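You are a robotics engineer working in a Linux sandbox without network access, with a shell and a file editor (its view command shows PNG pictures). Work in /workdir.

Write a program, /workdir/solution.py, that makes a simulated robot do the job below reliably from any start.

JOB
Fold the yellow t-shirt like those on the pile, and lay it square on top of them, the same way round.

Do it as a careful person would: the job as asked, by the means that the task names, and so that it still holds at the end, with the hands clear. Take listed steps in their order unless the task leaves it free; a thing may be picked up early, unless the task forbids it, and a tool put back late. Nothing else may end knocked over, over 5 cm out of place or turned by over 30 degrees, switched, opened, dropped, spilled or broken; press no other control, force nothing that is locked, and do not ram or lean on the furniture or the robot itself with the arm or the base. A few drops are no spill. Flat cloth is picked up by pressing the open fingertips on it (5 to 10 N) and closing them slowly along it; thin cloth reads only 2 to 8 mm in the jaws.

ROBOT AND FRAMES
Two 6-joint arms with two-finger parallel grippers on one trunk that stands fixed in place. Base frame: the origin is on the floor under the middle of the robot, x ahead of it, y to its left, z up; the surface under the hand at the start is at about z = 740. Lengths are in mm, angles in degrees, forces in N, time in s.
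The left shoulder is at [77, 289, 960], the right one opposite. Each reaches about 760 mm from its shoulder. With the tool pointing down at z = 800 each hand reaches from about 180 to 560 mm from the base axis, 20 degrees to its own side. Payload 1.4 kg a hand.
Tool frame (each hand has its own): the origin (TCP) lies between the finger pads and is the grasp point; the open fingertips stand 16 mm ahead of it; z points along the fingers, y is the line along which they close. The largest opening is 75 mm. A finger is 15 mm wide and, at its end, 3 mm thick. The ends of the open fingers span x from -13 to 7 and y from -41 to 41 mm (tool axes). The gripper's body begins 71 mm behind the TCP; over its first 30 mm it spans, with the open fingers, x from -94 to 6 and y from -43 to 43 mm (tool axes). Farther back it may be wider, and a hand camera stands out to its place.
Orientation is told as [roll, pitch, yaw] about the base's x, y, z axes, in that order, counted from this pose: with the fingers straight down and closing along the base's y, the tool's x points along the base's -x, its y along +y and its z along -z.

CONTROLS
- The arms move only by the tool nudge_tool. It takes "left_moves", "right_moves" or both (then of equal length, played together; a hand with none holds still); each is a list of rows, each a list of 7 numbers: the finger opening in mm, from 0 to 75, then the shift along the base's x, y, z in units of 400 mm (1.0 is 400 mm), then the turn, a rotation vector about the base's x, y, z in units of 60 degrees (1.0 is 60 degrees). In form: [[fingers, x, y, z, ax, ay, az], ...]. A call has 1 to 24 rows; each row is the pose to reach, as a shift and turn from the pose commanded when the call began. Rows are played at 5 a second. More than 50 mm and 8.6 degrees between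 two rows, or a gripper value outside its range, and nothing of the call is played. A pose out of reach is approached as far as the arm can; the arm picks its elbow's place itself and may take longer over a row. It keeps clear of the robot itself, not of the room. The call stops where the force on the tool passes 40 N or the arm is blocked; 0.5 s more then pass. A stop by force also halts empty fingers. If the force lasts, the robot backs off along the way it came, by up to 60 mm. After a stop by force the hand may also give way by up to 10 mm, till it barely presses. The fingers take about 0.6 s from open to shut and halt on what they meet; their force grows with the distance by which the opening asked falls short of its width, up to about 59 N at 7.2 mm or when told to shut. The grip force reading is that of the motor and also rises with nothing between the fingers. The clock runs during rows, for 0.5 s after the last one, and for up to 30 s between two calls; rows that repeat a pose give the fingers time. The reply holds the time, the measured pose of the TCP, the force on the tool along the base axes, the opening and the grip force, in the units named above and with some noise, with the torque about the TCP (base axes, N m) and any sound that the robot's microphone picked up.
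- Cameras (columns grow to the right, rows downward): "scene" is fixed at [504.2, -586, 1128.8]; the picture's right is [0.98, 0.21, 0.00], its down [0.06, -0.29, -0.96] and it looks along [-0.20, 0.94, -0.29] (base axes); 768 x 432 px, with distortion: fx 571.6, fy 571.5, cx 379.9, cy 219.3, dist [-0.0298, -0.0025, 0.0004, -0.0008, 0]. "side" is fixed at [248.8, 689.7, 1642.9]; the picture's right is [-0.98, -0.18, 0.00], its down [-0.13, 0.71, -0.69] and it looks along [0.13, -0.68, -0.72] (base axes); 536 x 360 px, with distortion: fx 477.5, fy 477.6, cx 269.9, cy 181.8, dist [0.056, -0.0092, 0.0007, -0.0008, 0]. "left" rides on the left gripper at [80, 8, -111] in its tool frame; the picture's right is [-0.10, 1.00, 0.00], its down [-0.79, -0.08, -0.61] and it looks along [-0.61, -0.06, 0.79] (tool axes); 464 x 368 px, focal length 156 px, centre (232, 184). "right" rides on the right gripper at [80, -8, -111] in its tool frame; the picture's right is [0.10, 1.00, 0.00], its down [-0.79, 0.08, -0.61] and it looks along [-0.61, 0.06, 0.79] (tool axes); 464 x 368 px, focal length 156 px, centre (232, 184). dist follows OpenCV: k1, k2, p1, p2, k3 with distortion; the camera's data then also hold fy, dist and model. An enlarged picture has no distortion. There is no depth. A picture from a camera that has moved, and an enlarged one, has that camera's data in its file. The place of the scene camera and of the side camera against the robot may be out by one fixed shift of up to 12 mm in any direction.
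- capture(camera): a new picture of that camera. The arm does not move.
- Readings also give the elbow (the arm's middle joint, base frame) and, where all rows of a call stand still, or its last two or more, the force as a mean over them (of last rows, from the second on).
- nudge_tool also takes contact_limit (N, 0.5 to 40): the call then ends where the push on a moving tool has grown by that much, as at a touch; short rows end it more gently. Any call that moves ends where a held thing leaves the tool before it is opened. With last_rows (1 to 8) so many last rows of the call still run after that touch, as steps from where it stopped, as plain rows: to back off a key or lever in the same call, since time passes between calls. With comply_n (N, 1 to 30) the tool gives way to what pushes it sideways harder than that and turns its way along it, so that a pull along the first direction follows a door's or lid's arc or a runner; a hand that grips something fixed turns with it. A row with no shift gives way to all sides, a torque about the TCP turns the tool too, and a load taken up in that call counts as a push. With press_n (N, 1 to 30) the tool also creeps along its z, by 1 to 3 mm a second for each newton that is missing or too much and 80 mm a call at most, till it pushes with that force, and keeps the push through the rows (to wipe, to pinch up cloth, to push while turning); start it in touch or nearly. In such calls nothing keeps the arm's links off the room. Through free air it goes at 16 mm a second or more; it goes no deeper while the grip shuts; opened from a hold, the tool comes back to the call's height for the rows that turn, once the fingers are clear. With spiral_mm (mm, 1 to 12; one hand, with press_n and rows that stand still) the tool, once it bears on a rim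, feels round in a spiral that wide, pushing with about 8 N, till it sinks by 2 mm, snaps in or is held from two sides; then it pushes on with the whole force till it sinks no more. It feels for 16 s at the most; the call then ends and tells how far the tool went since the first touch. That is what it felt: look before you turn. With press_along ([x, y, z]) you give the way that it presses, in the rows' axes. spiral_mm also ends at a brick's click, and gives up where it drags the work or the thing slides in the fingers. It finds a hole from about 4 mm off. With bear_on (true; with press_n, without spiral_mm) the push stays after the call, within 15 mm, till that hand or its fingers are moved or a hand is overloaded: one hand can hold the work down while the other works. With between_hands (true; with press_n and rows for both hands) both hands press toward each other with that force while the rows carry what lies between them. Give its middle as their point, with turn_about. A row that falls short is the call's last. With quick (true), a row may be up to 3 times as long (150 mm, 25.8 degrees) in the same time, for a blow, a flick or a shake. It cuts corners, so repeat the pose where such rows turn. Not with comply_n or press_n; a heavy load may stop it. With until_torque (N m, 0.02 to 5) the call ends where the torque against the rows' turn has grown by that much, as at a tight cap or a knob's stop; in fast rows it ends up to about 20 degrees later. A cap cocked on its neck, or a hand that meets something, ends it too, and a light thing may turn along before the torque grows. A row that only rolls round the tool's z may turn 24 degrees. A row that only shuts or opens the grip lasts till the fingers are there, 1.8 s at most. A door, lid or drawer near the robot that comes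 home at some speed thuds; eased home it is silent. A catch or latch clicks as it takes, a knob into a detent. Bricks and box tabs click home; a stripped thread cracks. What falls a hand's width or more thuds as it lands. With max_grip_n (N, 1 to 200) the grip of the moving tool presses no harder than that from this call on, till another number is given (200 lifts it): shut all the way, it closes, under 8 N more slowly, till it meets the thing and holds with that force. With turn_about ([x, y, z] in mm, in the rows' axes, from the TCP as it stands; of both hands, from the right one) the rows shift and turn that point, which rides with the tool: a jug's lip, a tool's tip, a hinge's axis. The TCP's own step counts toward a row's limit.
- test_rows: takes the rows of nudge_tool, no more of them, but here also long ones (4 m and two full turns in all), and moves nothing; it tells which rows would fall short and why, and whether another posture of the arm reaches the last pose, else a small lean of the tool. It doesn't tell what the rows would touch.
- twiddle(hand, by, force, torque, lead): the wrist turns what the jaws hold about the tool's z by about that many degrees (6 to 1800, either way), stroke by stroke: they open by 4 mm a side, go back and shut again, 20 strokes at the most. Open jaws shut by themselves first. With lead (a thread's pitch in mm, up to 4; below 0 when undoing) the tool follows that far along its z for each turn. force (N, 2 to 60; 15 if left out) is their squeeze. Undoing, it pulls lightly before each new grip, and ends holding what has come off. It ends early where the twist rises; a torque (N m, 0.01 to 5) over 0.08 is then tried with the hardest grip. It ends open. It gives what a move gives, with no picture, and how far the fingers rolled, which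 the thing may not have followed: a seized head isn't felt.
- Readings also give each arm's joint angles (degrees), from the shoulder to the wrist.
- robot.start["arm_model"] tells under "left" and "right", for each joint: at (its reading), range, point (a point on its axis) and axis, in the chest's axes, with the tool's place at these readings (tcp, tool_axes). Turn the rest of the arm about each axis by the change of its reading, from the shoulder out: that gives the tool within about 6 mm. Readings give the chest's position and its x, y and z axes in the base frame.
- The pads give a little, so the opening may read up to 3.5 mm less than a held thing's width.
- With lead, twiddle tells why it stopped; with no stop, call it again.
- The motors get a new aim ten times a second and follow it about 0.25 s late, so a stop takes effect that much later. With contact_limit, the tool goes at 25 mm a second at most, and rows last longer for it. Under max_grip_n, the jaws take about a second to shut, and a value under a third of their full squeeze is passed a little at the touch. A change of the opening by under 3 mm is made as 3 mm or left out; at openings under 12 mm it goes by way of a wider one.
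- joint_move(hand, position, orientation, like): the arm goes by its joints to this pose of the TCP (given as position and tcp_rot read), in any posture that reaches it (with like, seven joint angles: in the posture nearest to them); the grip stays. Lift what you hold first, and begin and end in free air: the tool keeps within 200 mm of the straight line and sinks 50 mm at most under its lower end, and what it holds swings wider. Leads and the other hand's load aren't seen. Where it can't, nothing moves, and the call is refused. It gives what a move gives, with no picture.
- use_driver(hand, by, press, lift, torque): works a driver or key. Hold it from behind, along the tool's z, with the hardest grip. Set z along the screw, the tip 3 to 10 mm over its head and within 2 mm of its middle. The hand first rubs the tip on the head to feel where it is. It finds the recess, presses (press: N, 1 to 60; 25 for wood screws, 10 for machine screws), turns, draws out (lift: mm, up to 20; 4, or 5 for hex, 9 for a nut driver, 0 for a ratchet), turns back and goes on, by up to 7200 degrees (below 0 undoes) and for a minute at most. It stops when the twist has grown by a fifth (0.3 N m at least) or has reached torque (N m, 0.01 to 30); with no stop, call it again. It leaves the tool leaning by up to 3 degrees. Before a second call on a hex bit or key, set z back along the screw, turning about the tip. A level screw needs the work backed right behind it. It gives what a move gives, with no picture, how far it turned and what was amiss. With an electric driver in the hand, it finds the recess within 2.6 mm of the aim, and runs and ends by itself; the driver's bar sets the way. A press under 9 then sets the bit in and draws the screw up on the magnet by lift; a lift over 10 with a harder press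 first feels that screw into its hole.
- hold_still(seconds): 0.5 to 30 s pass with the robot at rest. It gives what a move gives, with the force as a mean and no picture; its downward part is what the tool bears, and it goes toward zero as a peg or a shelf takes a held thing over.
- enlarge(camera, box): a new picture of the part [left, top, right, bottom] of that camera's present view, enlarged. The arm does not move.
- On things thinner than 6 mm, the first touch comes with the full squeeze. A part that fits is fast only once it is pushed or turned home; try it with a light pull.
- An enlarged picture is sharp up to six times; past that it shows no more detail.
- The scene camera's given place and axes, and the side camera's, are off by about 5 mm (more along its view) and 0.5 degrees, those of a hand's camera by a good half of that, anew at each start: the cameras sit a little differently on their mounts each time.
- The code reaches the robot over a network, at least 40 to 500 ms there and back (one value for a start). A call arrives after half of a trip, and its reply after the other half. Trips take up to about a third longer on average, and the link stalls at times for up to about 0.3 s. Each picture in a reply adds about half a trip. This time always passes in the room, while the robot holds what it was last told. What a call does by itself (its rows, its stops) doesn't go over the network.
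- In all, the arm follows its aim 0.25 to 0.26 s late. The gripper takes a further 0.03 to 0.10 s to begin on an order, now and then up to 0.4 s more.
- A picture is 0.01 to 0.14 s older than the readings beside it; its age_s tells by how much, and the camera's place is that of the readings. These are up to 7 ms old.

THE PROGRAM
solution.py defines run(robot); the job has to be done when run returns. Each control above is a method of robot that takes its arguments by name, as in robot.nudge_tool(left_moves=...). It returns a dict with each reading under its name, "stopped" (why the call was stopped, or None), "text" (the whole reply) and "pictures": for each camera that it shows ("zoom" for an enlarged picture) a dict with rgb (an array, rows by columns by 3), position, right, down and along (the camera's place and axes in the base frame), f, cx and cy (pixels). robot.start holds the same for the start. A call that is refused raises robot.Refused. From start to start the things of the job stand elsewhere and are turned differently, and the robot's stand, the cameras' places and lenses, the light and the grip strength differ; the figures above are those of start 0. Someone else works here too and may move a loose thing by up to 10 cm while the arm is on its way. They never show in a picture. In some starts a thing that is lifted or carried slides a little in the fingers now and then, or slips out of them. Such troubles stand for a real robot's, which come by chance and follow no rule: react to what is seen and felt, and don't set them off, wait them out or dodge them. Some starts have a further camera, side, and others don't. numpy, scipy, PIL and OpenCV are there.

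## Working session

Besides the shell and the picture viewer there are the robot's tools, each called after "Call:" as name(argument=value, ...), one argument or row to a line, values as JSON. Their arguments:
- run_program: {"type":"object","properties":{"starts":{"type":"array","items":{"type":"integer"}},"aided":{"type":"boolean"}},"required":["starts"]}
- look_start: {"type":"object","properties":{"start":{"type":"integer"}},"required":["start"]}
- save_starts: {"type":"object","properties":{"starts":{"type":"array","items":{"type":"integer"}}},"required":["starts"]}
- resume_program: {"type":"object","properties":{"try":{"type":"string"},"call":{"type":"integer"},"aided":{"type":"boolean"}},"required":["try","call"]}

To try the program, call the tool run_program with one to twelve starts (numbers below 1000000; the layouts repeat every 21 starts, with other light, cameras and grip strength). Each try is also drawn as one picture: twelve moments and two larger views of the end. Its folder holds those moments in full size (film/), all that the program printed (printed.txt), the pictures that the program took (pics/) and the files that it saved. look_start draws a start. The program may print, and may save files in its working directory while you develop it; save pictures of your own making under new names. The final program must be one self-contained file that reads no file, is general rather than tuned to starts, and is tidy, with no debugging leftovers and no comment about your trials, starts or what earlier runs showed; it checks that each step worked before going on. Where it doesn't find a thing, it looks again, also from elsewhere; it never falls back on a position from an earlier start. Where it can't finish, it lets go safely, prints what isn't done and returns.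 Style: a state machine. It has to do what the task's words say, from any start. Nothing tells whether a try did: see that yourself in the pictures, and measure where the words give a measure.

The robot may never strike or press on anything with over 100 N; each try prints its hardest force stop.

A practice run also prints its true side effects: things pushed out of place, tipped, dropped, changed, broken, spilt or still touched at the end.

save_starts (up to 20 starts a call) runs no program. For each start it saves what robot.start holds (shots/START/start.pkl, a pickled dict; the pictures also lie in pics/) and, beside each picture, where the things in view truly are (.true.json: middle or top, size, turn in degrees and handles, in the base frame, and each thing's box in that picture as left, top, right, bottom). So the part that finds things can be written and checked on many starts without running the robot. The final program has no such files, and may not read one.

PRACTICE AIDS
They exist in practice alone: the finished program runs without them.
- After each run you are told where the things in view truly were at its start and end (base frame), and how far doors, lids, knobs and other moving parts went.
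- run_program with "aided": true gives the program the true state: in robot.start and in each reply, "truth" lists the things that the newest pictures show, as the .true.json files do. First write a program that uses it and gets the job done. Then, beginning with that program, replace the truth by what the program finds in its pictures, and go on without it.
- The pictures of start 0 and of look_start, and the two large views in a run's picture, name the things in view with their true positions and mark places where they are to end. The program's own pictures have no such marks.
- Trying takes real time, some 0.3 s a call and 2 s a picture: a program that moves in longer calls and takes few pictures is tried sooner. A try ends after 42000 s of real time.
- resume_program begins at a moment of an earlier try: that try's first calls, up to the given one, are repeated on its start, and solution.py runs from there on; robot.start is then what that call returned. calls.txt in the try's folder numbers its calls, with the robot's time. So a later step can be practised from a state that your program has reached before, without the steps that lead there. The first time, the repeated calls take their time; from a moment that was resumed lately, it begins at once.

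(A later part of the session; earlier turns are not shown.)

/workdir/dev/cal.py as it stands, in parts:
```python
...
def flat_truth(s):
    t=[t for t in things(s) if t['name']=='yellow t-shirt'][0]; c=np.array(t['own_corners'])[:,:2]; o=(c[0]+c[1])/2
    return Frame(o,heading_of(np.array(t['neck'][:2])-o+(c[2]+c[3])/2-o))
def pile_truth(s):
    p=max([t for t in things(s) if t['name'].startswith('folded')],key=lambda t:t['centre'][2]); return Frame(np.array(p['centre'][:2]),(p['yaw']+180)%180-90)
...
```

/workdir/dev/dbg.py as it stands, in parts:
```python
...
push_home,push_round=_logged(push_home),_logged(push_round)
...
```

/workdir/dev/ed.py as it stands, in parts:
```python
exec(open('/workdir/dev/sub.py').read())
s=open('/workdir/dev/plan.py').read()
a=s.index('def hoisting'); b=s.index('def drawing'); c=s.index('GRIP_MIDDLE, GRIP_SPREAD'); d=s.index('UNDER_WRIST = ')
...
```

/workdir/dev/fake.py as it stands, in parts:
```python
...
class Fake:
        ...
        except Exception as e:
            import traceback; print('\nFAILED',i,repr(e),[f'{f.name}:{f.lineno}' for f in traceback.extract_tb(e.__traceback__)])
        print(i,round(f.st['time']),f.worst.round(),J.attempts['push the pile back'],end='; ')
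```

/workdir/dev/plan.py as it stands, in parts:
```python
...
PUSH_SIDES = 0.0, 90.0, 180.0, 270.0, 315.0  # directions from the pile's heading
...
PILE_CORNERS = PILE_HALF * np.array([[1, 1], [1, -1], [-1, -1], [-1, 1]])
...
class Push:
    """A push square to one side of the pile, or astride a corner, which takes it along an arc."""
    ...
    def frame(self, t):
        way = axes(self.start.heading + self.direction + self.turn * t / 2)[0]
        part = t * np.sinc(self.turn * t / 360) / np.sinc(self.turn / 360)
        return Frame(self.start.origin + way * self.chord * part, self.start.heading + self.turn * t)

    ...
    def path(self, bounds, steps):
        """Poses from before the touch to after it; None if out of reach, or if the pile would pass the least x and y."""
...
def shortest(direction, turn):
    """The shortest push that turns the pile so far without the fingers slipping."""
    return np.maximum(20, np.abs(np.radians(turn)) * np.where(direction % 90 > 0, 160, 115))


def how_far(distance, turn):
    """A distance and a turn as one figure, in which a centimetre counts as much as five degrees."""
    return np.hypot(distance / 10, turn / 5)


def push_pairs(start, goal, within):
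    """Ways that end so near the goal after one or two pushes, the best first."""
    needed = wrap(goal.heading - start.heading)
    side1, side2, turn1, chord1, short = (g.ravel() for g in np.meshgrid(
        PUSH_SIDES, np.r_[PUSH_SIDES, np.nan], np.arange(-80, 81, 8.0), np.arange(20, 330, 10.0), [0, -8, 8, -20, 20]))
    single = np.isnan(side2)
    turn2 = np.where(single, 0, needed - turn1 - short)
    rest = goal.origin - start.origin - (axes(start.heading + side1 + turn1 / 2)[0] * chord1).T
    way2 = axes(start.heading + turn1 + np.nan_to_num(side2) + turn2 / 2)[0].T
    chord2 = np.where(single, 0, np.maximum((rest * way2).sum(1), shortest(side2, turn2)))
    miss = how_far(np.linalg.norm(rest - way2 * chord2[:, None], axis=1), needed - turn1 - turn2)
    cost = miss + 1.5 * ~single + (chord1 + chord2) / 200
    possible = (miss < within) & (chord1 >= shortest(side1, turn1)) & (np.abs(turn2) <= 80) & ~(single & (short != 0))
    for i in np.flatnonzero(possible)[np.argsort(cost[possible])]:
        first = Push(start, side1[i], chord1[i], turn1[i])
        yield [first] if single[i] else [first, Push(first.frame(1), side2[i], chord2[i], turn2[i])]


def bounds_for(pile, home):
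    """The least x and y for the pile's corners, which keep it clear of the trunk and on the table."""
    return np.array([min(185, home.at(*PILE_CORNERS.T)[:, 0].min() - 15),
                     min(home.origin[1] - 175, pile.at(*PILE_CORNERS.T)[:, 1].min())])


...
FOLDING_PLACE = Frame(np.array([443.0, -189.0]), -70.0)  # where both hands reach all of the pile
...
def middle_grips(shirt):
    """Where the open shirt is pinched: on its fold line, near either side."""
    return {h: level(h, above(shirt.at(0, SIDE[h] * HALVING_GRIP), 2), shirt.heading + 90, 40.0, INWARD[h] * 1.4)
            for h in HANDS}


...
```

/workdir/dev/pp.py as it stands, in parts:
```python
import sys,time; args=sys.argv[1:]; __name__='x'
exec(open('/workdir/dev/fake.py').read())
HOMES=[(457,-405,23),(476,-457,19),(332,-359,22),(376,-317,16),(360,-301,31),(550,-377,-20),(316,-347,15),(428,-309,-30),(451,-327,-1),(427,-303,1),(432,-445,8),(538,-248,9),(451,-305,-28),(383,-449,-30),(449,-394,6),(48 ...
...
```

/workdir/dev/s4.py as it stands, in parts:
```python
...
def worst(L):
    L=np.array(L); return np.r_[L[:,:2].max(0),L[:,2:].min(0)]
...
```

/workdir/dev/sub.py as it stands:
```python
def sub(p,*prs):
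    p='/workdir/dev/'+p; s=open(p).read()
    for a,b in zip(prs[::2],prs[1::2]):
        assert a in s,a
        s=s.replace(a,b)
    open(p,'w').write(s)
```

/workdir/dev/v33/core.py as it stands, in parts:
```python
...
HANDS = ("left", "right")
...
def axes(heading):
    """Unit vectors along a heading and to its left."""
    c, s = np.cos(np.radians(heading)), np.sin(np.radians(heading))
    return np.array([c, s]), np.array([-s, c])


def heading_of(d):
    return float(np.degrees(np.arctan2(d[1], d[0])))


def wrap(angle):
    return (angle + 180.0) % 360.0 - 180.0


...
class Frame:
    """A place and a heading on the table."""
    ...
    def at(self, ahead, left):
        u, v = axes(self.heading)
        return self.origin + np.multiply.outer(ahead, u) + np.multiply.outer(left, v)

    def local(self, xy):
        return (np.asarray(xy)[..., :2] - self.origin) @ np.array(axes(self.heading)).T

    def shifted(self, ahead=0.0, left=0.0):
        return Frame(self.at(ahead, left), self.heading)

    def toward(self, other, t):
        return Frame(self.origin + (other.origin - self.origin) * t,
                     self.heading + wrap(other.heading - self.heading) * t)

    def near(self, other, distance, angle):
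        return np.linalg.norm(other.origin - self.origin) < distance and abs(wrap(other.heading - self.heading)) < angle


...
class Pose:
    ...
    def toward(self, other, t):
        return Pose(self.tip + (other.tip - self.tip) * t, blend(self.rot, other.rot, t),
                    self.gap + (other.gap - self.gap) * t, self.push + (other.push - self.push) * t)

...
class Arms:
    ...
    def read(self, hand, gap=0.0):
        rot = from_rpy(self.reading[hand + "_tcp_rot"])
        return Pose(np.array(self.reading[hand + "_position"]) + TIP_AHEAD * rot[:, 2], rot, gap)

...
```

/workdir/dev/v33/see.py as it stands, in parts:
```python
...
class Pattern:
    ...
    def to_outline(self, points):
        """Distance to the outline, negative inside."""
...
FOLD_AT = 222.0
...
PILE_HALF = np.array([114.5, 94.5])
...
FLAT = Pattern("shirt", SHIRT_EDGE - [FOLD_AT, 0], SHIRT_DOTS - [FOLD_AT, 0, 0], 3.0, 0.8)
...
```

View /workdir/dev/t.png

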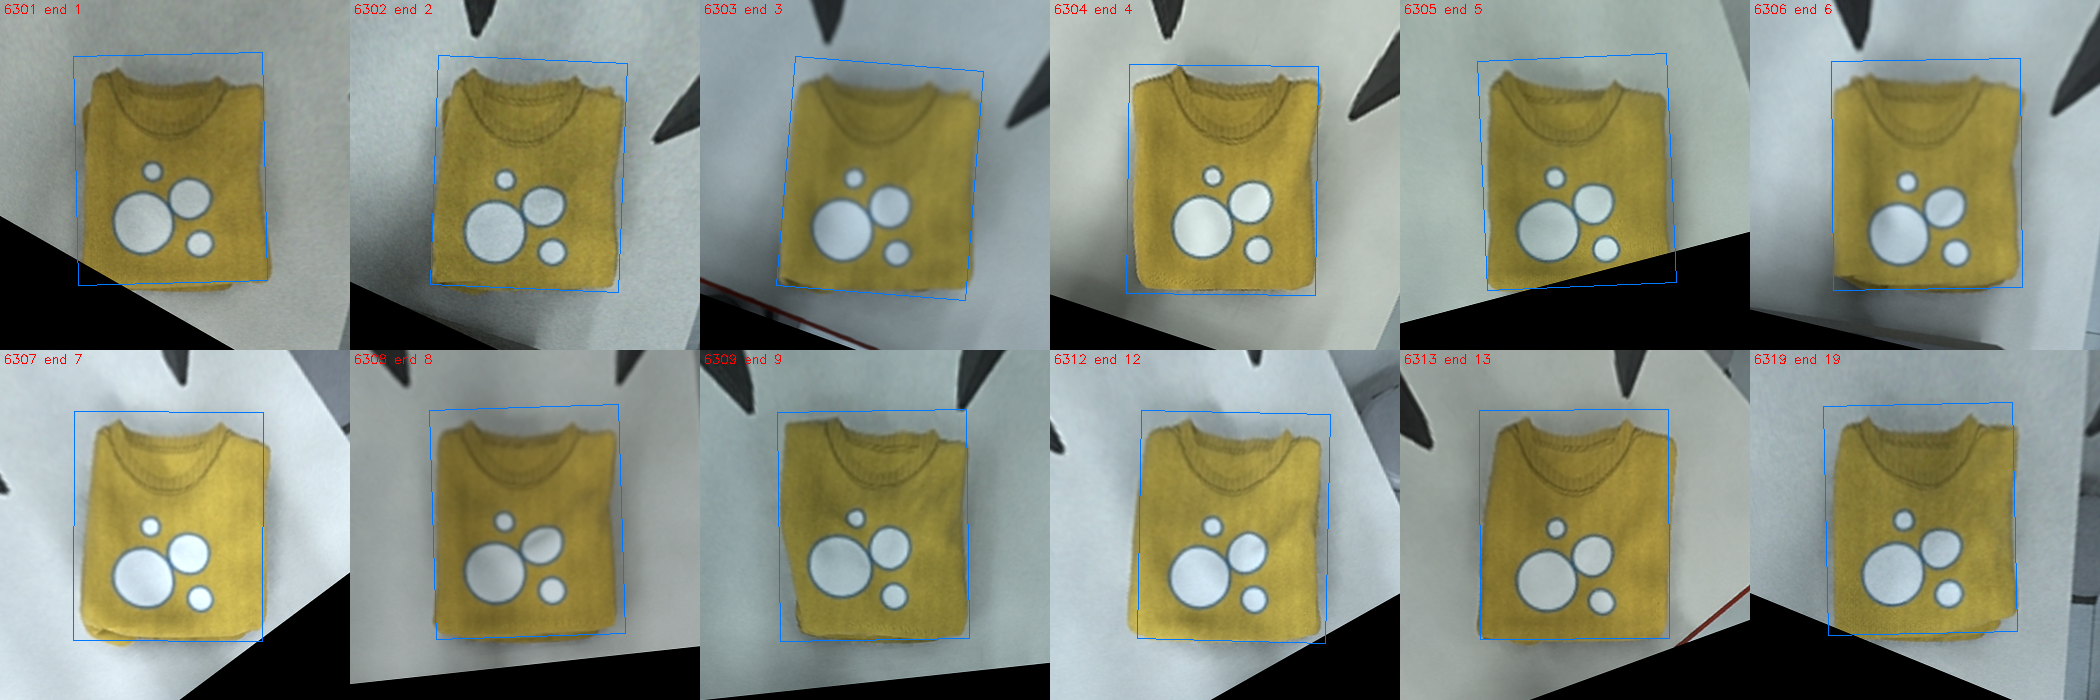

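```bash
cd /workdir; cat > dev/mc.py <<'E'
import sys; args=sys.argv[1:]; __name__='x'
exec(open('/workdir/dev/fake.py').read())
S=np.array([[*flat_truth(i).shifted(FOLD_AT).origin,flat_truth(i).heading,*pile_truth(i).origin,pile_truth(i).heading] for i in range(21)])
lo,hi=S.min(0),S.max(0); print(lo.round(),hi.round())
def gap(sh,pl):
    pts=np.vstack([PILE_CORNERS,(PILE_CORNERS+np.roll(PILE_CORNERS,1,0))/2]); a=FLAT.to_outline(sh.local(pl.at(*pts.T))).min()
    b=(np.abs(pl.local(sh.at(*FLAT.outline.T)))-PILE_HALF).max(1).min(); return min(a,b)
G=[gap(Frame(s[:2],s[2]),Frame(s[3:5],s[5])) for s in S]; print(np.round(G))
rng=np.random.default_rng(int(args[0])); n=0
while n<int(args[1]):
    s=rng.uniform(lo-0.07*(hi-lo),hi+0.07*(hi-lo)); sh,pl=Frame(s[:2],s[2]),Frame(s[3:5],s[5])
    if gap(sh,pl)<min(G)-5 or np.linalg.norm(s[3:5])>np.linalg.norm(S[:,3:5],axis=1).max()+15: continue
    n+=1
    class B(Blind):
        def locate(s,pattern,views,guess=None,covered=None): return sh if pattern is FLAT else guess
    f=Fake(0); J=B(f); J.eyes.search=lambda *a:(pl,1); J.eyes.fit=lambda v,p,F:(F,1); J.eyes.overhang=lambda *a:0; st=J.survey
    try:
        while st: st=st()
    except Exception as e:
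        import traceback; print('\nFAILED',s.round(),repr(e),[f'{f.name}:{f.lineno}' for f in traceback.extract_tb(e.__traceback__)][1:])
    g=middle_grips(sh) if J.shirt and J.halved else None
    lean=[np.degrees(np.arccos(-g[h].rot[2,2])) for h in HANDS] if g else [0,0]
    if f.worst[:2].min()<0 or f.worst[2]<20 or f.worst[3]<22 or max(lean)>40 or J.attempts['push the pile back']>4: print(s.round(),f.worst.round(),np.round(lean),J.attempts['push the pile back'])
print('done')
E
(timeout 560 python3 dev/mc.py 1 70 > /tmp/mc1.txt 2>&1 &) ; timeout 560 python3 dev/mc.py 2 70 > /tmp/mc2.txt 2>&1; sleep 5; cat /tmp/mc1.txt /tmp/mc2.txt | cut -c1-200
```

```text
/workdir/dev/mc.py:22: RuntimeWarning: invalid value encountered in arccos
  lean=[np.degrees(np.arccos(-g[h].rot[2,2])) for h in HANDS] if g else [0,0]
/workdir/dev/mc.py:22: RuntimeWarning: invalid value encountered in arccos
  lean=[np.degrees(np.arccos(-g[h].rot[2,2])) for h in HANDS] if g else [0,0]
```

```bash
cd /workdir; export OMP_NUM_THREADS=1 OPENBLAS_NUM_THREADS=1; sed -i 's/np.arccos(-g\[h\].rot\[2,2\])/np.arccos(min(1,-g[h].rot[2,2]))/' dev/mc.py; (timeout 500 python3 -u dev/mc.py 1 200 > /tmp/mc1.txt 2>&1 &) ; sed 's/^    n+=1/    n+=1; print(".",end="")/' dev/mc.py > /tmp/mc.py; timeout 500 python3 -u /tmp/mc.py 2 200 > /tmp/mc2.txt 2>&1; sleep 2; cat /tmp/mc1.txt /tmp/mc2.txt | cut -c1-200
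```

```text
[ 425.  -86.  -14.  318. -490.  -30.] [ 537.  158.   22.  551. -257.   33.]
[ 95.  59. 107.  79. 105.  63. 136.  92. 133.  35.  22.  89. 131.  72.
  41. 114.  69.  84.  81. 133.  46.]
[ 523.  143.   11.  367. -302.  -19.] [ 2.  2. 24. 45.] [ 0. 42.] 2
[ 541.  112.   16.  503. -348.   31.] [ 4.  2. 25. 45.] [ 0. 50.] 3
[ 539.  119.   11.  526. -257.  -33.] [ 3.  2. 24. 43.] [ 0. 46.] 3
[ 541.   24.   18.  317. -404.    6.] [ 4.  2. 25. 45.] [ 0. 42.] 2
[ 425.  -86.  -14.  318. -490.  -30.] [ 537.  158.   22.  551. -257.   33.]
[ 95.  59. 107.  79. 105.  63. 136.  92. 133.  35.  22.  89. 131.  72.
  41. 114.  69.  84.  81. 133.  46.]
..........[ 532.  138.   16.  316. -247.   10.] [ 4.  2. 25. 45.] [ 0. 50.] 2
..........[ 543.  165.   24.  367. -347.   -3.] [ 3.  2. 25. 45.] [ 0. 62.] 2
...
FAILED [ 501.  157.   -2.  473. -448.   33.] Unfinished('could not push the pile back') ['return_pile:246', 'attempt:43']
[ 501.  157.   -2.  473. -448.   33.] [ 4.  2. 27. 45.] [ 0. 22.] 10
.........[ 521.  152.   17.  393. -409.  -17.] [ 4.  2. 24. 45.] [ 0. 54.] 2
......[ 513.  142.   21.  370. -463.   30.] [ 4.  2. 25. 45.] [ 0. 54.] 3
.
```

```bash
cd /workdir; export OMP_NUM_THREADS=1 OPENBLAS_NUM_THREADS=1; cat > /tmp/a.py <<'E'
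__name__='x'
exec(open('/workdir/dev/fake.py').read())
for i in range(21):
    sh=flat_truth(i).shifted(FOLD_AT); g=middle_grips(sh)
    print(i,sh.origin.round(),round(sh.heading),[round(np.degrees(np.arccos(min(1,-g[h].rot[2,2])))) for h in HANDS],[round(heading_of(-g[h].rot[:2,1])-sh.heading) for h in HANDS],'pile',pile_truth(i).origin.round(),round(pile_truth(i).heading))
home=Frame(np.array([473.,-448]),33); p=FOLDING_PLACE
for k in range(10):
    f=push_home(p,home,2.2,spare=20) or push_home(p,home,2.6); tag='home'
    if not f: f=push_round(p,home); tag='round'
    print(tag,f[0].direction,round(f[0].chord),round(f[0].turn),end=' -> '); p=f[0].frame(1); print(p.origin.round(),round(p.heading))
    if p.near(home,30,18): break
E
python3 /tmp/a.py; cat dev/pp.py
```

```text
0 [460.  71.] 3 [0, 22] [0, 0] pile [ 460. -406.] 25
1 [429. -24.] 10 [0, 22] [-8, 0] pile [ 479. -461.] 22
2 [500.  72.] -14 [0, 22] [0, 0] pile [ 335. -360.] 24
3 [537.  49.] 1 [0, 22] [0, 0] pile [ 378. -323.] 19
4 [492. 125.] -9 [0, 22] [0, 0] pile [ 365. -300.] 33
5 [482.  47.] -6 [0, 22] [0, 0] pile [ 551. -382.] -18
6 [470. 128.] 0 [0, 22] [0, 0] pile [ 318. -354.] 17
7 [463.  78.] 1 [0, 22] [0, 0] pile [ 430. -318.] -27
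8 [492. 144.] 7 [0, 26] [0, -4] pile [ 453. -330.] 1
9 [463.  24.] 13 [0, 22] [-4, 0] pile [ 426. -308.] 4
10 [425. -86.] 6 [0, 22] [-12, 0] pile [ 433. -454.] 11
11 [498. 156.] 22 [0, 50] [0, -20] pile [ 539. -257.] 12
12 [476. 158.] -7 [0, 22] [0, 0] pile [ 452. -314.] -26
13 [532. -59.] 3 [0, 22] [0, 0] pile [ 385. -458.] -27
14 [486. -11.] -1 [0, 22] [0, 0] pile [ 449. -402.] 9
15 [506. -31.] 6 [0, 22] [-4, 0] pile [ 484. -490.] 21
16 [462. 114.] 10 [0, 22] [0, 0] pile [ 344. -319.] -30
17 [510.  58.] 16 [0, 34] [-4, -12] pile [ 465. -377.] -24
18 [474.  -5.] -2 [0, 22] [0, 0] pile [ 407. -454.] 7
19 [454.  16.] 12 [0, 22] [-4, 0] pile [ 474. -481.] 13
20 [454.  -5.] 19 [0, 22] [-16, 0] pile [ 444. -389.] -5
round 315.0 180 56 -> [ 452. -369.] -14
home 90.0 50 24 -> [ 454. -319.] 10
home 270.0 90 8 -> [ 476. -406.] 18
home 90.0 20 0 -> [ 470. -387.] 18
home 270.0 20 0 -> [ 476. -406.] 18
home 90.0 20 0 -> [ 470. -387.] 18
home 270.0 20 0 -> [ 476. -406.] 18
home 90.0 20 0 -> [ 470. -387.] 18
home 270.0 20 0 -> [ 476. -406.] 18
home 90.0 20 0 -> [ 470. -387.] 18
import sys,time; args=sys.argv[1:]; __name__='x'
exec(open('/workdir/dev/fake.py').read())
HOMES=[(457,-405,23),(476,-457,19),(332,-359,22),(376,-317,16),(360,-301,31),(550,-377,-20),(316,-347,15),(428,-309,-30),(451,-327,-1),(427,-303,1),(432,-445,8),(538,-248,9),(451,-305,-28),(383,-449,-30),(449,-394,6),(482,-487,19),(342,-310,-32),(463,-368,-27),(407,-446,5),(473,-472,11),(442,-390,-7)]
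fs=lambda F:'(%.0f %.0f %.0f)'%(*F.origin,F.heading); rng=np.random.default_rng(int(args[0])); N=int(args[1])
for i in args[2:]:
    x,y,a=HOMES[int(i)]; home=Frame(np.array([x,y],float),a+2.); res=[]; T=0
    for k in range(N):
        F=Frame(np.array([430,-196.])+rng.normal(0,6,2),-64+rng.normal(0,2)); out=[]; end='X'
        for n in range(10):
            if F.near(home,22+4*min(n,4),14+2*min(n,4)): end=''; break
            t=time.time(); r=push_home(F,home,2.2,20) or push_home(F,home,2.6)
            if not r and F.near(home,38,22): end='~'; break
            if not r: r=push_round(F,home); out.append('O')
            T=max(T,time.time()-t)
            if not r: break
            p=r[0]; G=p.frame(1); sd=3+p.chord/25; F=Frame(G.origin+rng.normal(0,sd,2),G.heading+rng.normal(0,2+abs(p.turn)/10)); out.append(f'{p.direction:.0f}/{p.chord:.0f}/{p.turn:.0f}'+fs(F))
        res.append(str(n)+end)
        if end=='X' or n>5: print('  ',i,*out)
    print(i,*res,'%.0fs'%T,end=' | ',flush=True)
```

```bash
cd /workdir; export OMP_NUM_THREADS=1 OPENBLAS_NUM_THREADS=1; cat > /tmp/a.py <<'E'
__name__='x'
exec(open('/workdir/dev/fake.py').read())
home=Frame(np.array([473.,-448]),33)
for p in (Frame(np.array([476.,-406]),18),Frame(np.array([470.,-387]),18),Frame(np.array([454.,-319]),10)):
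  print(p)
  for within,spare in ((2.2,20),(2.6,0)):
    bounds=bounds_for(p,home); k=0
    for n,way in enumerate(islice(push_pairs(p,home.toward(FOLDING_PLACE,0.04),within),6000)):
        first,*others=way
        others+=[replace(push, start=Frame(push.start.origin + [spare, 0], push.start.heading)) for push in others]
        ok=[bool(q.path(bounds,2)) for q in [first]+others]
        if n<3 or all(ok): print(within,n,[(q.direction,round(q.chord),round(q.turn)) for q in way],ok,way[-1].frame(1).origin.round(),round(way[-1].frame(1).heading))
        k+=all(ok)
        if k>1: break
print(bounds, home.at(*PILE_CORNERS.T).round())
E
python3 /tmp/a.py
```

```text
Frame(origin=array([ 476., -406.]), heading=18)
2.2 0 [(np.float64(270.0), 30, 8)] [False] [ 487. -434.] 26
2.2 1 [(np.float64(180.0), 20, 8), (np.float64(270.0), 28, 3)] [False, False, False] [ 470. -438.] 29
2.2 2 [(np.float64(270.0), 20, 8)] [False] [ 483. -425.] 26
2.2 425 [(np.float64(90.0), 20, 0), (np.float64(270.0), 48, 3)] [True, True, True] [ 486. -433.] 21
2.2 1088 [(np.float64(90.0), 90, -8), (np.float64(270.0), 119, 11)] [True, True, True] [ 486. -434.] 21
2.6 0 [(np.float64(270.0), 30, 8)] [False] [ 487. -434.] 26
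2.6 1 [(np.float64(180.0), 20, 8), (np.float64(270.0), 28, 3)] [False, False, False] [ 470. -438.] 29
2.6 2 [(np.float64(270.0), 20, 8)] [False] [ 483. -425.] 26
2.6 34 [(np.float64(270.0), 30, 0)] [True] [ 485. -435.] 18
2.6 431 [(np.float64(90.0), 20, 0), (np.float64(270.0), 48, 3)] [True, True, True] [ 486. -433.] 21
Frame(origin=array([ 470., -387.]), heading=18)
2.2 0 [(np.float64(180.0), 20, 0), (np.float64(270.0), 49, 11)] [False, False, False] [ 470. -438.] 29
2.2 1 [(np.float64(180.0), 20, 8), (np.float64(270.0), 48, 3)] [False, False, False] [ 473. -437.] 29
2.2 2 [(np.float64(270.0), 50, 8)] [False] [ 489. -433.] 26
2.2 272 [(np.float64(270.0), 20, 0), (np.float64(270.0), 28, 3)] [True, True, True] [ 486. -433.] 21
2.2 590 [(np.float64(90.0), 70, -8), (np.float64(270.0), 119, 11)] [True, True, True] [ 485. -434.] 21
2.6 0 [(np.float64(180.0), 20, 0), (np.float64(270.0), 49, 11)] [False, False, False] [ 470. -438.] 29
2.6 1 [(np.float64(180.0), 20, 8), (np.float64(270.0), 48, 3)] [False, False, False] [ 473. -437.] 29
2.6 2 [(np.float64(270.0), 50, 8)] [False] [ 489. -433.] 26
2.6 50 [(np.float64(270.0), 50, 0)] [True] [ 485. -435.] 18
2.6 277 [(np.float64(270.0), 20, 0), (np.float64(270.0), 28, 3)] [True, True, True] [ 486. -433.] 21
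Frame(origin=array([ 454., -319.]), heading=10)
2.2 0 [(np.float64(270.0), 40, -16), (np.float64(270.0), 80, 35)] [True, False, False] [ 471. -438.] 29
2.2 1 [(np.float64(270.0), 50, -16), (np.float64(270.0), 70, 35)] [True, False, False] [ 470. -438.] 29
2.2 2 [(np.float64(180.0), 40, 16), (np.float64(270.0), 120, 3)] [False, False, False] [ 471. -438.] 29
2.2 292 [(np.float64(270.0), 90, 8), (np.float64(270.0), 28, 3)] [True, True, True] [ 485. -433.] 21
2.6 0 [(np.float64(270.0), 40, -16), (np.float64(270.0), 80, 35)] [True, False, False] [ 471. -438.] 29
2.6 1 [(np.float64(270.0), 50, -16), (np.float64(270.0), 70, 35)] [True, False, False] [ 470. -438.] 29
2.6 2 [(np.float64(180.0), 40, 16), (np.float64(270.0), 120, 3)] [False, False, False] [ 471. -438.] 29
2.6 39 [(np.float64(270.0), 120, 8)] [True] [ 483. -435.] 18
2.6 295 [(np.float64(270.0), 90, 8), (np.float64(270.0), 28, 3)] [True, True, True] [ 485. -433.] 21
[ 185. -623.] [[ 518. -306.]
 [ 620. -465.]
 [ 428. -590.]
 [ 326. -431.]]
```

```bash
cd /workdir; export OMP_NUM_THREADS=1 OPENBLAS_NUM_THREADS=1; cp dev/plan.py /tmp/plan_old.py; python3 - <<'E'
exec(open('/workdir/dev/sub.py').read())
s=open('/workdir/dev/plan.py').read()
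old=s[s.index('def push_pairs'):s.index('def bounds_for')]
sub('plan.py',old,'''def push_pairs(start, goal, within):
    """Ways that end so near the goal after one or two pushes, the best first."""
    side1, side2, turn1, chord1, short = (g.ravel() for g in np.meshgrid(
        PUSH_SIDES, PUSH_SIDES, np.arange(-80, 81, 8.0), np.r_[0.0, 20:330:10], [0, -6, 6, -11, 11, -20, 20]))
    single = (side1 == 0) & (turn1 == 0) & (chord1 == 0)
    turn2 = wrap(goal.heading - start.heading) - turn1 - short
    rest = goal.origin - start.origin - (axes(start.heading + side1 + turn1 / 2)[0] * chord1).T
    way2 = axes(start.heading + turn1 + side2 + turn2 / 2)[0].T
    chord2 = np.maximum((rest * way2).sum(1), shortest(side2, turn2))
    miss = how_far(np.linalg.norm(rest - way2 * chord2[:, None], axis=1), short)
    cost = miss + 1.5 * ~single + (chord1 + chord2) / 200
    possible = (miss < within) & (single | (chord1 >= shortest(side1, turn1))) & (np.abs(turn2) <= 80)
    for i in np.flatnonzero(possible)[np.argsort(cost[possible])]:
        first = Push(start, side1[i], chord1[i], turn1[i])
        last = Push(first.frame(1), side2[i], chord2[i], turn2[i])
        yield [last] if single[i] else [first, last]


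''')
E
cat > dev/pp2.py <<'E'
import sys,time; args=sys.argv[1:]; __name__='x'
exec(open('/workdir/dev/fake.py').read())
W=2.6
if args[2]=='old': exec(open('/tmp/plan_old.py').read()); W=2.2
fs=lambda F:'(%.0f %.0f %.0f)'%(*F.origin,F.heading); R=[]
for k in range(int(args[0]),int(args[1])):
    rng=np.random.default_rng(k)
    while True:
        s=rng.uniform([305,-500,-35],[560,-245,36])
        if np.hypot(*s[:2])<700: break
    home=Frame(s[:2],s[2]); F=Frame(np.array([430,-196.])+rng.normal(0,6,2),-64+rng.normal(0,2)); out=[]; end='X'; T=0
    for n in range(10):
        if F.near(home,22+4*min(n,4),14+2*min(n,4)): end=''; break
        t=time.time(); r=push_home(F,home,W,20) or push_home(F,home,2.6)
        if not r and F.near(home,38,22): end='~'; break
        if not r: r=push_round(F,home); out.append('O')
        T=max(T,time.time()-t)
        if not r: break
        p=r[0]; G=p.frame(1); sd=3+p.chord/25; F=Frame(G.origin+rng.normal(0,sd,2),G.heading+rng.normal(0,2+abs(p.turn)/10)); out.append(f'{p.direction:.0f}/{p.chord:.0f}/{p.turn:.0f}'+fs(F))
    R.append([n,np.linalg.norm(F.origin-home.origin),abs(F.heading-home.heading),T,end=='X'])
    if end=='X' or n>5: print(k,end,fs(home),*out,flush=True)
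print(args[2],np.mean(R,0).round(2),np.max(R,0).round(1))
E
(timeout 570 python3 -u dev/pp2.py 0 100 old > /tmp/o.txt 2>&1 &); timeout 570 python3 -u dev/pp2.py 0 100 new > /tmp/n.txt 2>&1; sleep 3; cat /tmp/o.txt /tmp/n.txt | cut -c1-300
```

```text
9  (527 -427 8) O 315/200/48(453 -386 -20) 90/200/80(374 -221 75) O 180/140/0(336 -334 76) 0/140/-16(390 -210 65) 90/20/-8(371 -194 56) 270/40/-8(403 -226 55) 270/230/-48(519 -428 12)
old [ 2.47 13.59  4.83  0.72  0.  ] [ 7.  36.7 15.6  5.4  0. ]
9  (527 -427 8) O 315/200/48(453 -386 -20) 90/200/80(374 -221 75) O 180/140/0(336 -334 76) 0/140/-16(390 -210 65) 90/20/-8(371 -194 56) 270/40/-8(403 -226 55) 270/226/-50(514 -427 10)
new [ 2.4  13.37  4.95  0.93  0.  ] [ 7.  33.6 19.3  6.1  0. ]
```

```bash
cd /workdir; export OMP_NUM_THREADS=1 OPENBLAS_NUM_THREADS=1; grep -n "push_home(" dev/job.py dev/plan.py; sed -n '/^def push_pairs/,/^def bounds_for/p' dev/plan.py; cat /tmp/o.txt /tmp/n.txt | cut -c1-120; ls -d runs/* | tail -2
```

```text
dev/job.py:243:        found = push_home(self.pile, self.home, 2.2, spare=20) or push_home(self.pile, self.home, 2.6)
dev/plan.py:121:def push_home(pile, home, within, spare=0.0):
dev/plan.py:146:        if path and push_home(push.frame(1), home, 1.8):
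dev/plan.py:148:    return push_home(pile, home, remaining(pile) - 1)
def push_pairs(start, goal, within):
    """Ways that end so near the goal after one or two pushes, the best first."""
    side1, side2, turn1, chord1, short = (g.ravel() for g in np.meshgrid(
        PUSH_SIDES, PUSH_SIDES, np.arange(-80, 81, 8.0), np.r_[0.0, 20:330:10], [0, -6, 6, -11, 11, -20, 20]))
    single = (side1 == 0) & (turn1 == 0) & (chord1 == 0)
    turn2 = wrap(goal.heading - start.heading) - turn1 - short
    rest = goal.origin - start.origin - (axes(start.heading + side1 + turn1 / 2)[0] * chord1).T
    way2 = axes(start.heading + turn1 + side2 + turn2 / 2)[0].T
    chord2 = np.maximum((rest * way2).sum(1), shortest(side2, turn2))
    miss = how_far(np.linalg.norm(rest - way2 * chord2[:, None], axis=1), short)
    cost = miss + 1.5 * ~single + (chord1 + chord2) / 200
    possible = (miss < within) & (single | (chord1 >= shortest(side1, turn1))) & (np.abs(turn2) <= 80)
    for i in np.flatnonzero(possible)[np.argsort(cost[possible])]:
        first = Push(start, side1[i], chord1[i], turn1[i])
        last = Push(first.frame(1), side2[i], chord2[i], turn2[i])
        yield [last] if single[i] else [first, last]


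def bounds_for(pile, home):
9  (527 -427 8) O 315/200/48(453 -386 -20) 90/200/80(374 -221 75) O 180/140/0(336 -334 76) 0/140/-16(390 -210 65) 90/20/
old [ 2.47 13.59  4.83  0.72  0.  ] [ 7.  36.7 15.6  5.4  0. ]
9  (527 -427 8) O 315/200/48(453 -386 -20) 90/200/80(374 -221 75) O 180/140/0(336 -334 76) 0/140/-16(390 -210 65) 90/20/
new [ 2.4  13.37  4.95  0.93  0.  ] [ 7.  33.6 19.3  6.1  0. ]
runs/035_start6313
runs/035_start6319
```

```bash
cd /workdir; export OMP_NUM_THREADS=1 OPENBLAS_NUM_THREADS=1; python3 - <<'E'
exec(open('/workdir/dev/sub.py').read())
sub('job.py','push_home(self.pile, self.home, 2.2, spare=20)','push_home(self.pile, self.home, 2.6, spare=20)')
E
cat > /tmp/a.py <<'E'
__name__='x'
exec(open('/workdir/dev/fake.py').read())
rng=np.random.default_rng(5); homes=[(473,-448,33)]+[(*pile_truth(i).origin,pile_truth(i).heading) for i in range(21)]
while len(homes)<70:
    s=rng.uniform([305,-500,-35],[560,-245,36])
    if np.hypot(*s[:2])<700: homes.append(s)
for s in homes:
    home=Frame(np.array(s[:2],float),s[2]); F=FOLDING_PLACE; end='X'
    for n in range(10):
        if F.near(home,22+4*min(n,4),14+2*min(n,4)): end=''; break
        r=push_home(F,home,2.6,20) or push_home(F,home,2.6)
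        if not r and F.near(home,38,22): end='~'; break
        r=r or push_round(F,home)
        if not r: break
        F=r[0].frame(1)
    print(f'{n}{end}',end=' ' if n<6 and end!='X' else f'{np.round(s)} ',flush=True)
E
timeout 500 python3 /tmp/a.py; echo; cat dev/core.py dev/see.py dev/plan.py dev/job.py > /tmp/f.py; python3 - <<'E'
import ast,re,collections
s=open('/tmp/f.py').read(); t=ast.parse(s)
use=collections.Counter()
for n in ast.walk(t):
    if isinstance(n,ast.Name) and isinstance(n.ctx,ast.Load): use[n.id]+=1
    if isinstance(n,ast.Attribute) and isinstance(n.ctx,ast.Load): use[n.attr]+=1
d=set()
for n in ast.walk(t):
    if isinstance(n,(ast.FunctionDef,ast.ClassDef)): d.add(n.name)
    if isinstance(n,ast.Name) and isinstance(n.ctx,ast.Store): d.add(n.id)
    if isinstance(n,ast.Attribute) and isinstance(n.ctx,ast.Store): d.add(n.attr)
    if isinstance(n,ast.alias): d.add(n.asname or n.name)
    if isinstance(n,ast.arg): d.add(n.arg)
print('unused',sorted(x for x in d if not use[x]))
for i,l in enumerate(s.split('\n')):
    if len(l)>120: print(i+1,len(l),l)
E
```

```text
3 2 3 2 2 2 3 2 1 1 2 2 3 2 2 2 3 2 2 2 3 2 3 2 1 3 3 3 3 2 2 2 3 2 2 3 2 1 2 3 3 2 2 2 3 2 3 4 3 3 2 2 3 2 3 2 2 1 3 2 2 2 3 2 2 2 2 2 2 3 
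unused ['_', '__init__', 'turned']
589 121         """Poses from before the touch to after it; None if out of reach, or if the pile would pass the least x and y."""
689 130     return {h: level(h, above(halved.at(GRIP_MIDDLE - SIDE[h] * GRIP_SPREAD, SIDE_GRIP), 4), halved.heading + yaw, 56.0, APART[h])
706 126     roll = next((angle for angle in np.arange(lean, MOST_ROLL, 3) if joint_room("left", *pose("left", angle)) > 5), MOST_ROLL)
730 121     return [face_to_face(line.shifted(0, 52).toward(over, t), spread, PILE_TOP + height, lean) for t in (0.15, 0.5, 0.8)]
734 122     return [face_to_face(Frame(pile.at(GRIP_MIDDLE + ahead, left), pile.heading + TWIST), spread, PILE_TOP + height, lean)
747 121     return [{"right": level("right", above(start.toward(goal, t).origin, PILE_TOP), turn * (t - 0.5), 75.0, UNDER_WRIST)}
757 136         stations.append({h: reaching(h, tip, leaned(facing(heading_of(tip - SHOULDER[h]), UNDER_WRIST), line.origin - tip[:2], 12), 0.0)
839 132             return {self.halve: self.survey, self.fold_onto_pile: self.smooth if self.laid else self.check_halved}.get(state, state)
871 121             self.travel({h: overlooking(h, guess.origin + shift, swing) if h == hand else self.PARKED[h] for h in HANDS})
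912 121         """Gathers the cloth between the fingers; a hand that gets too little tries again, and if in vain both let go."""
1003 121         self.arms.move({h: [replace(p, push=6) for p in path[1:]] for h, path in paths.items()}, step=18, turn=4, hold=1)
```

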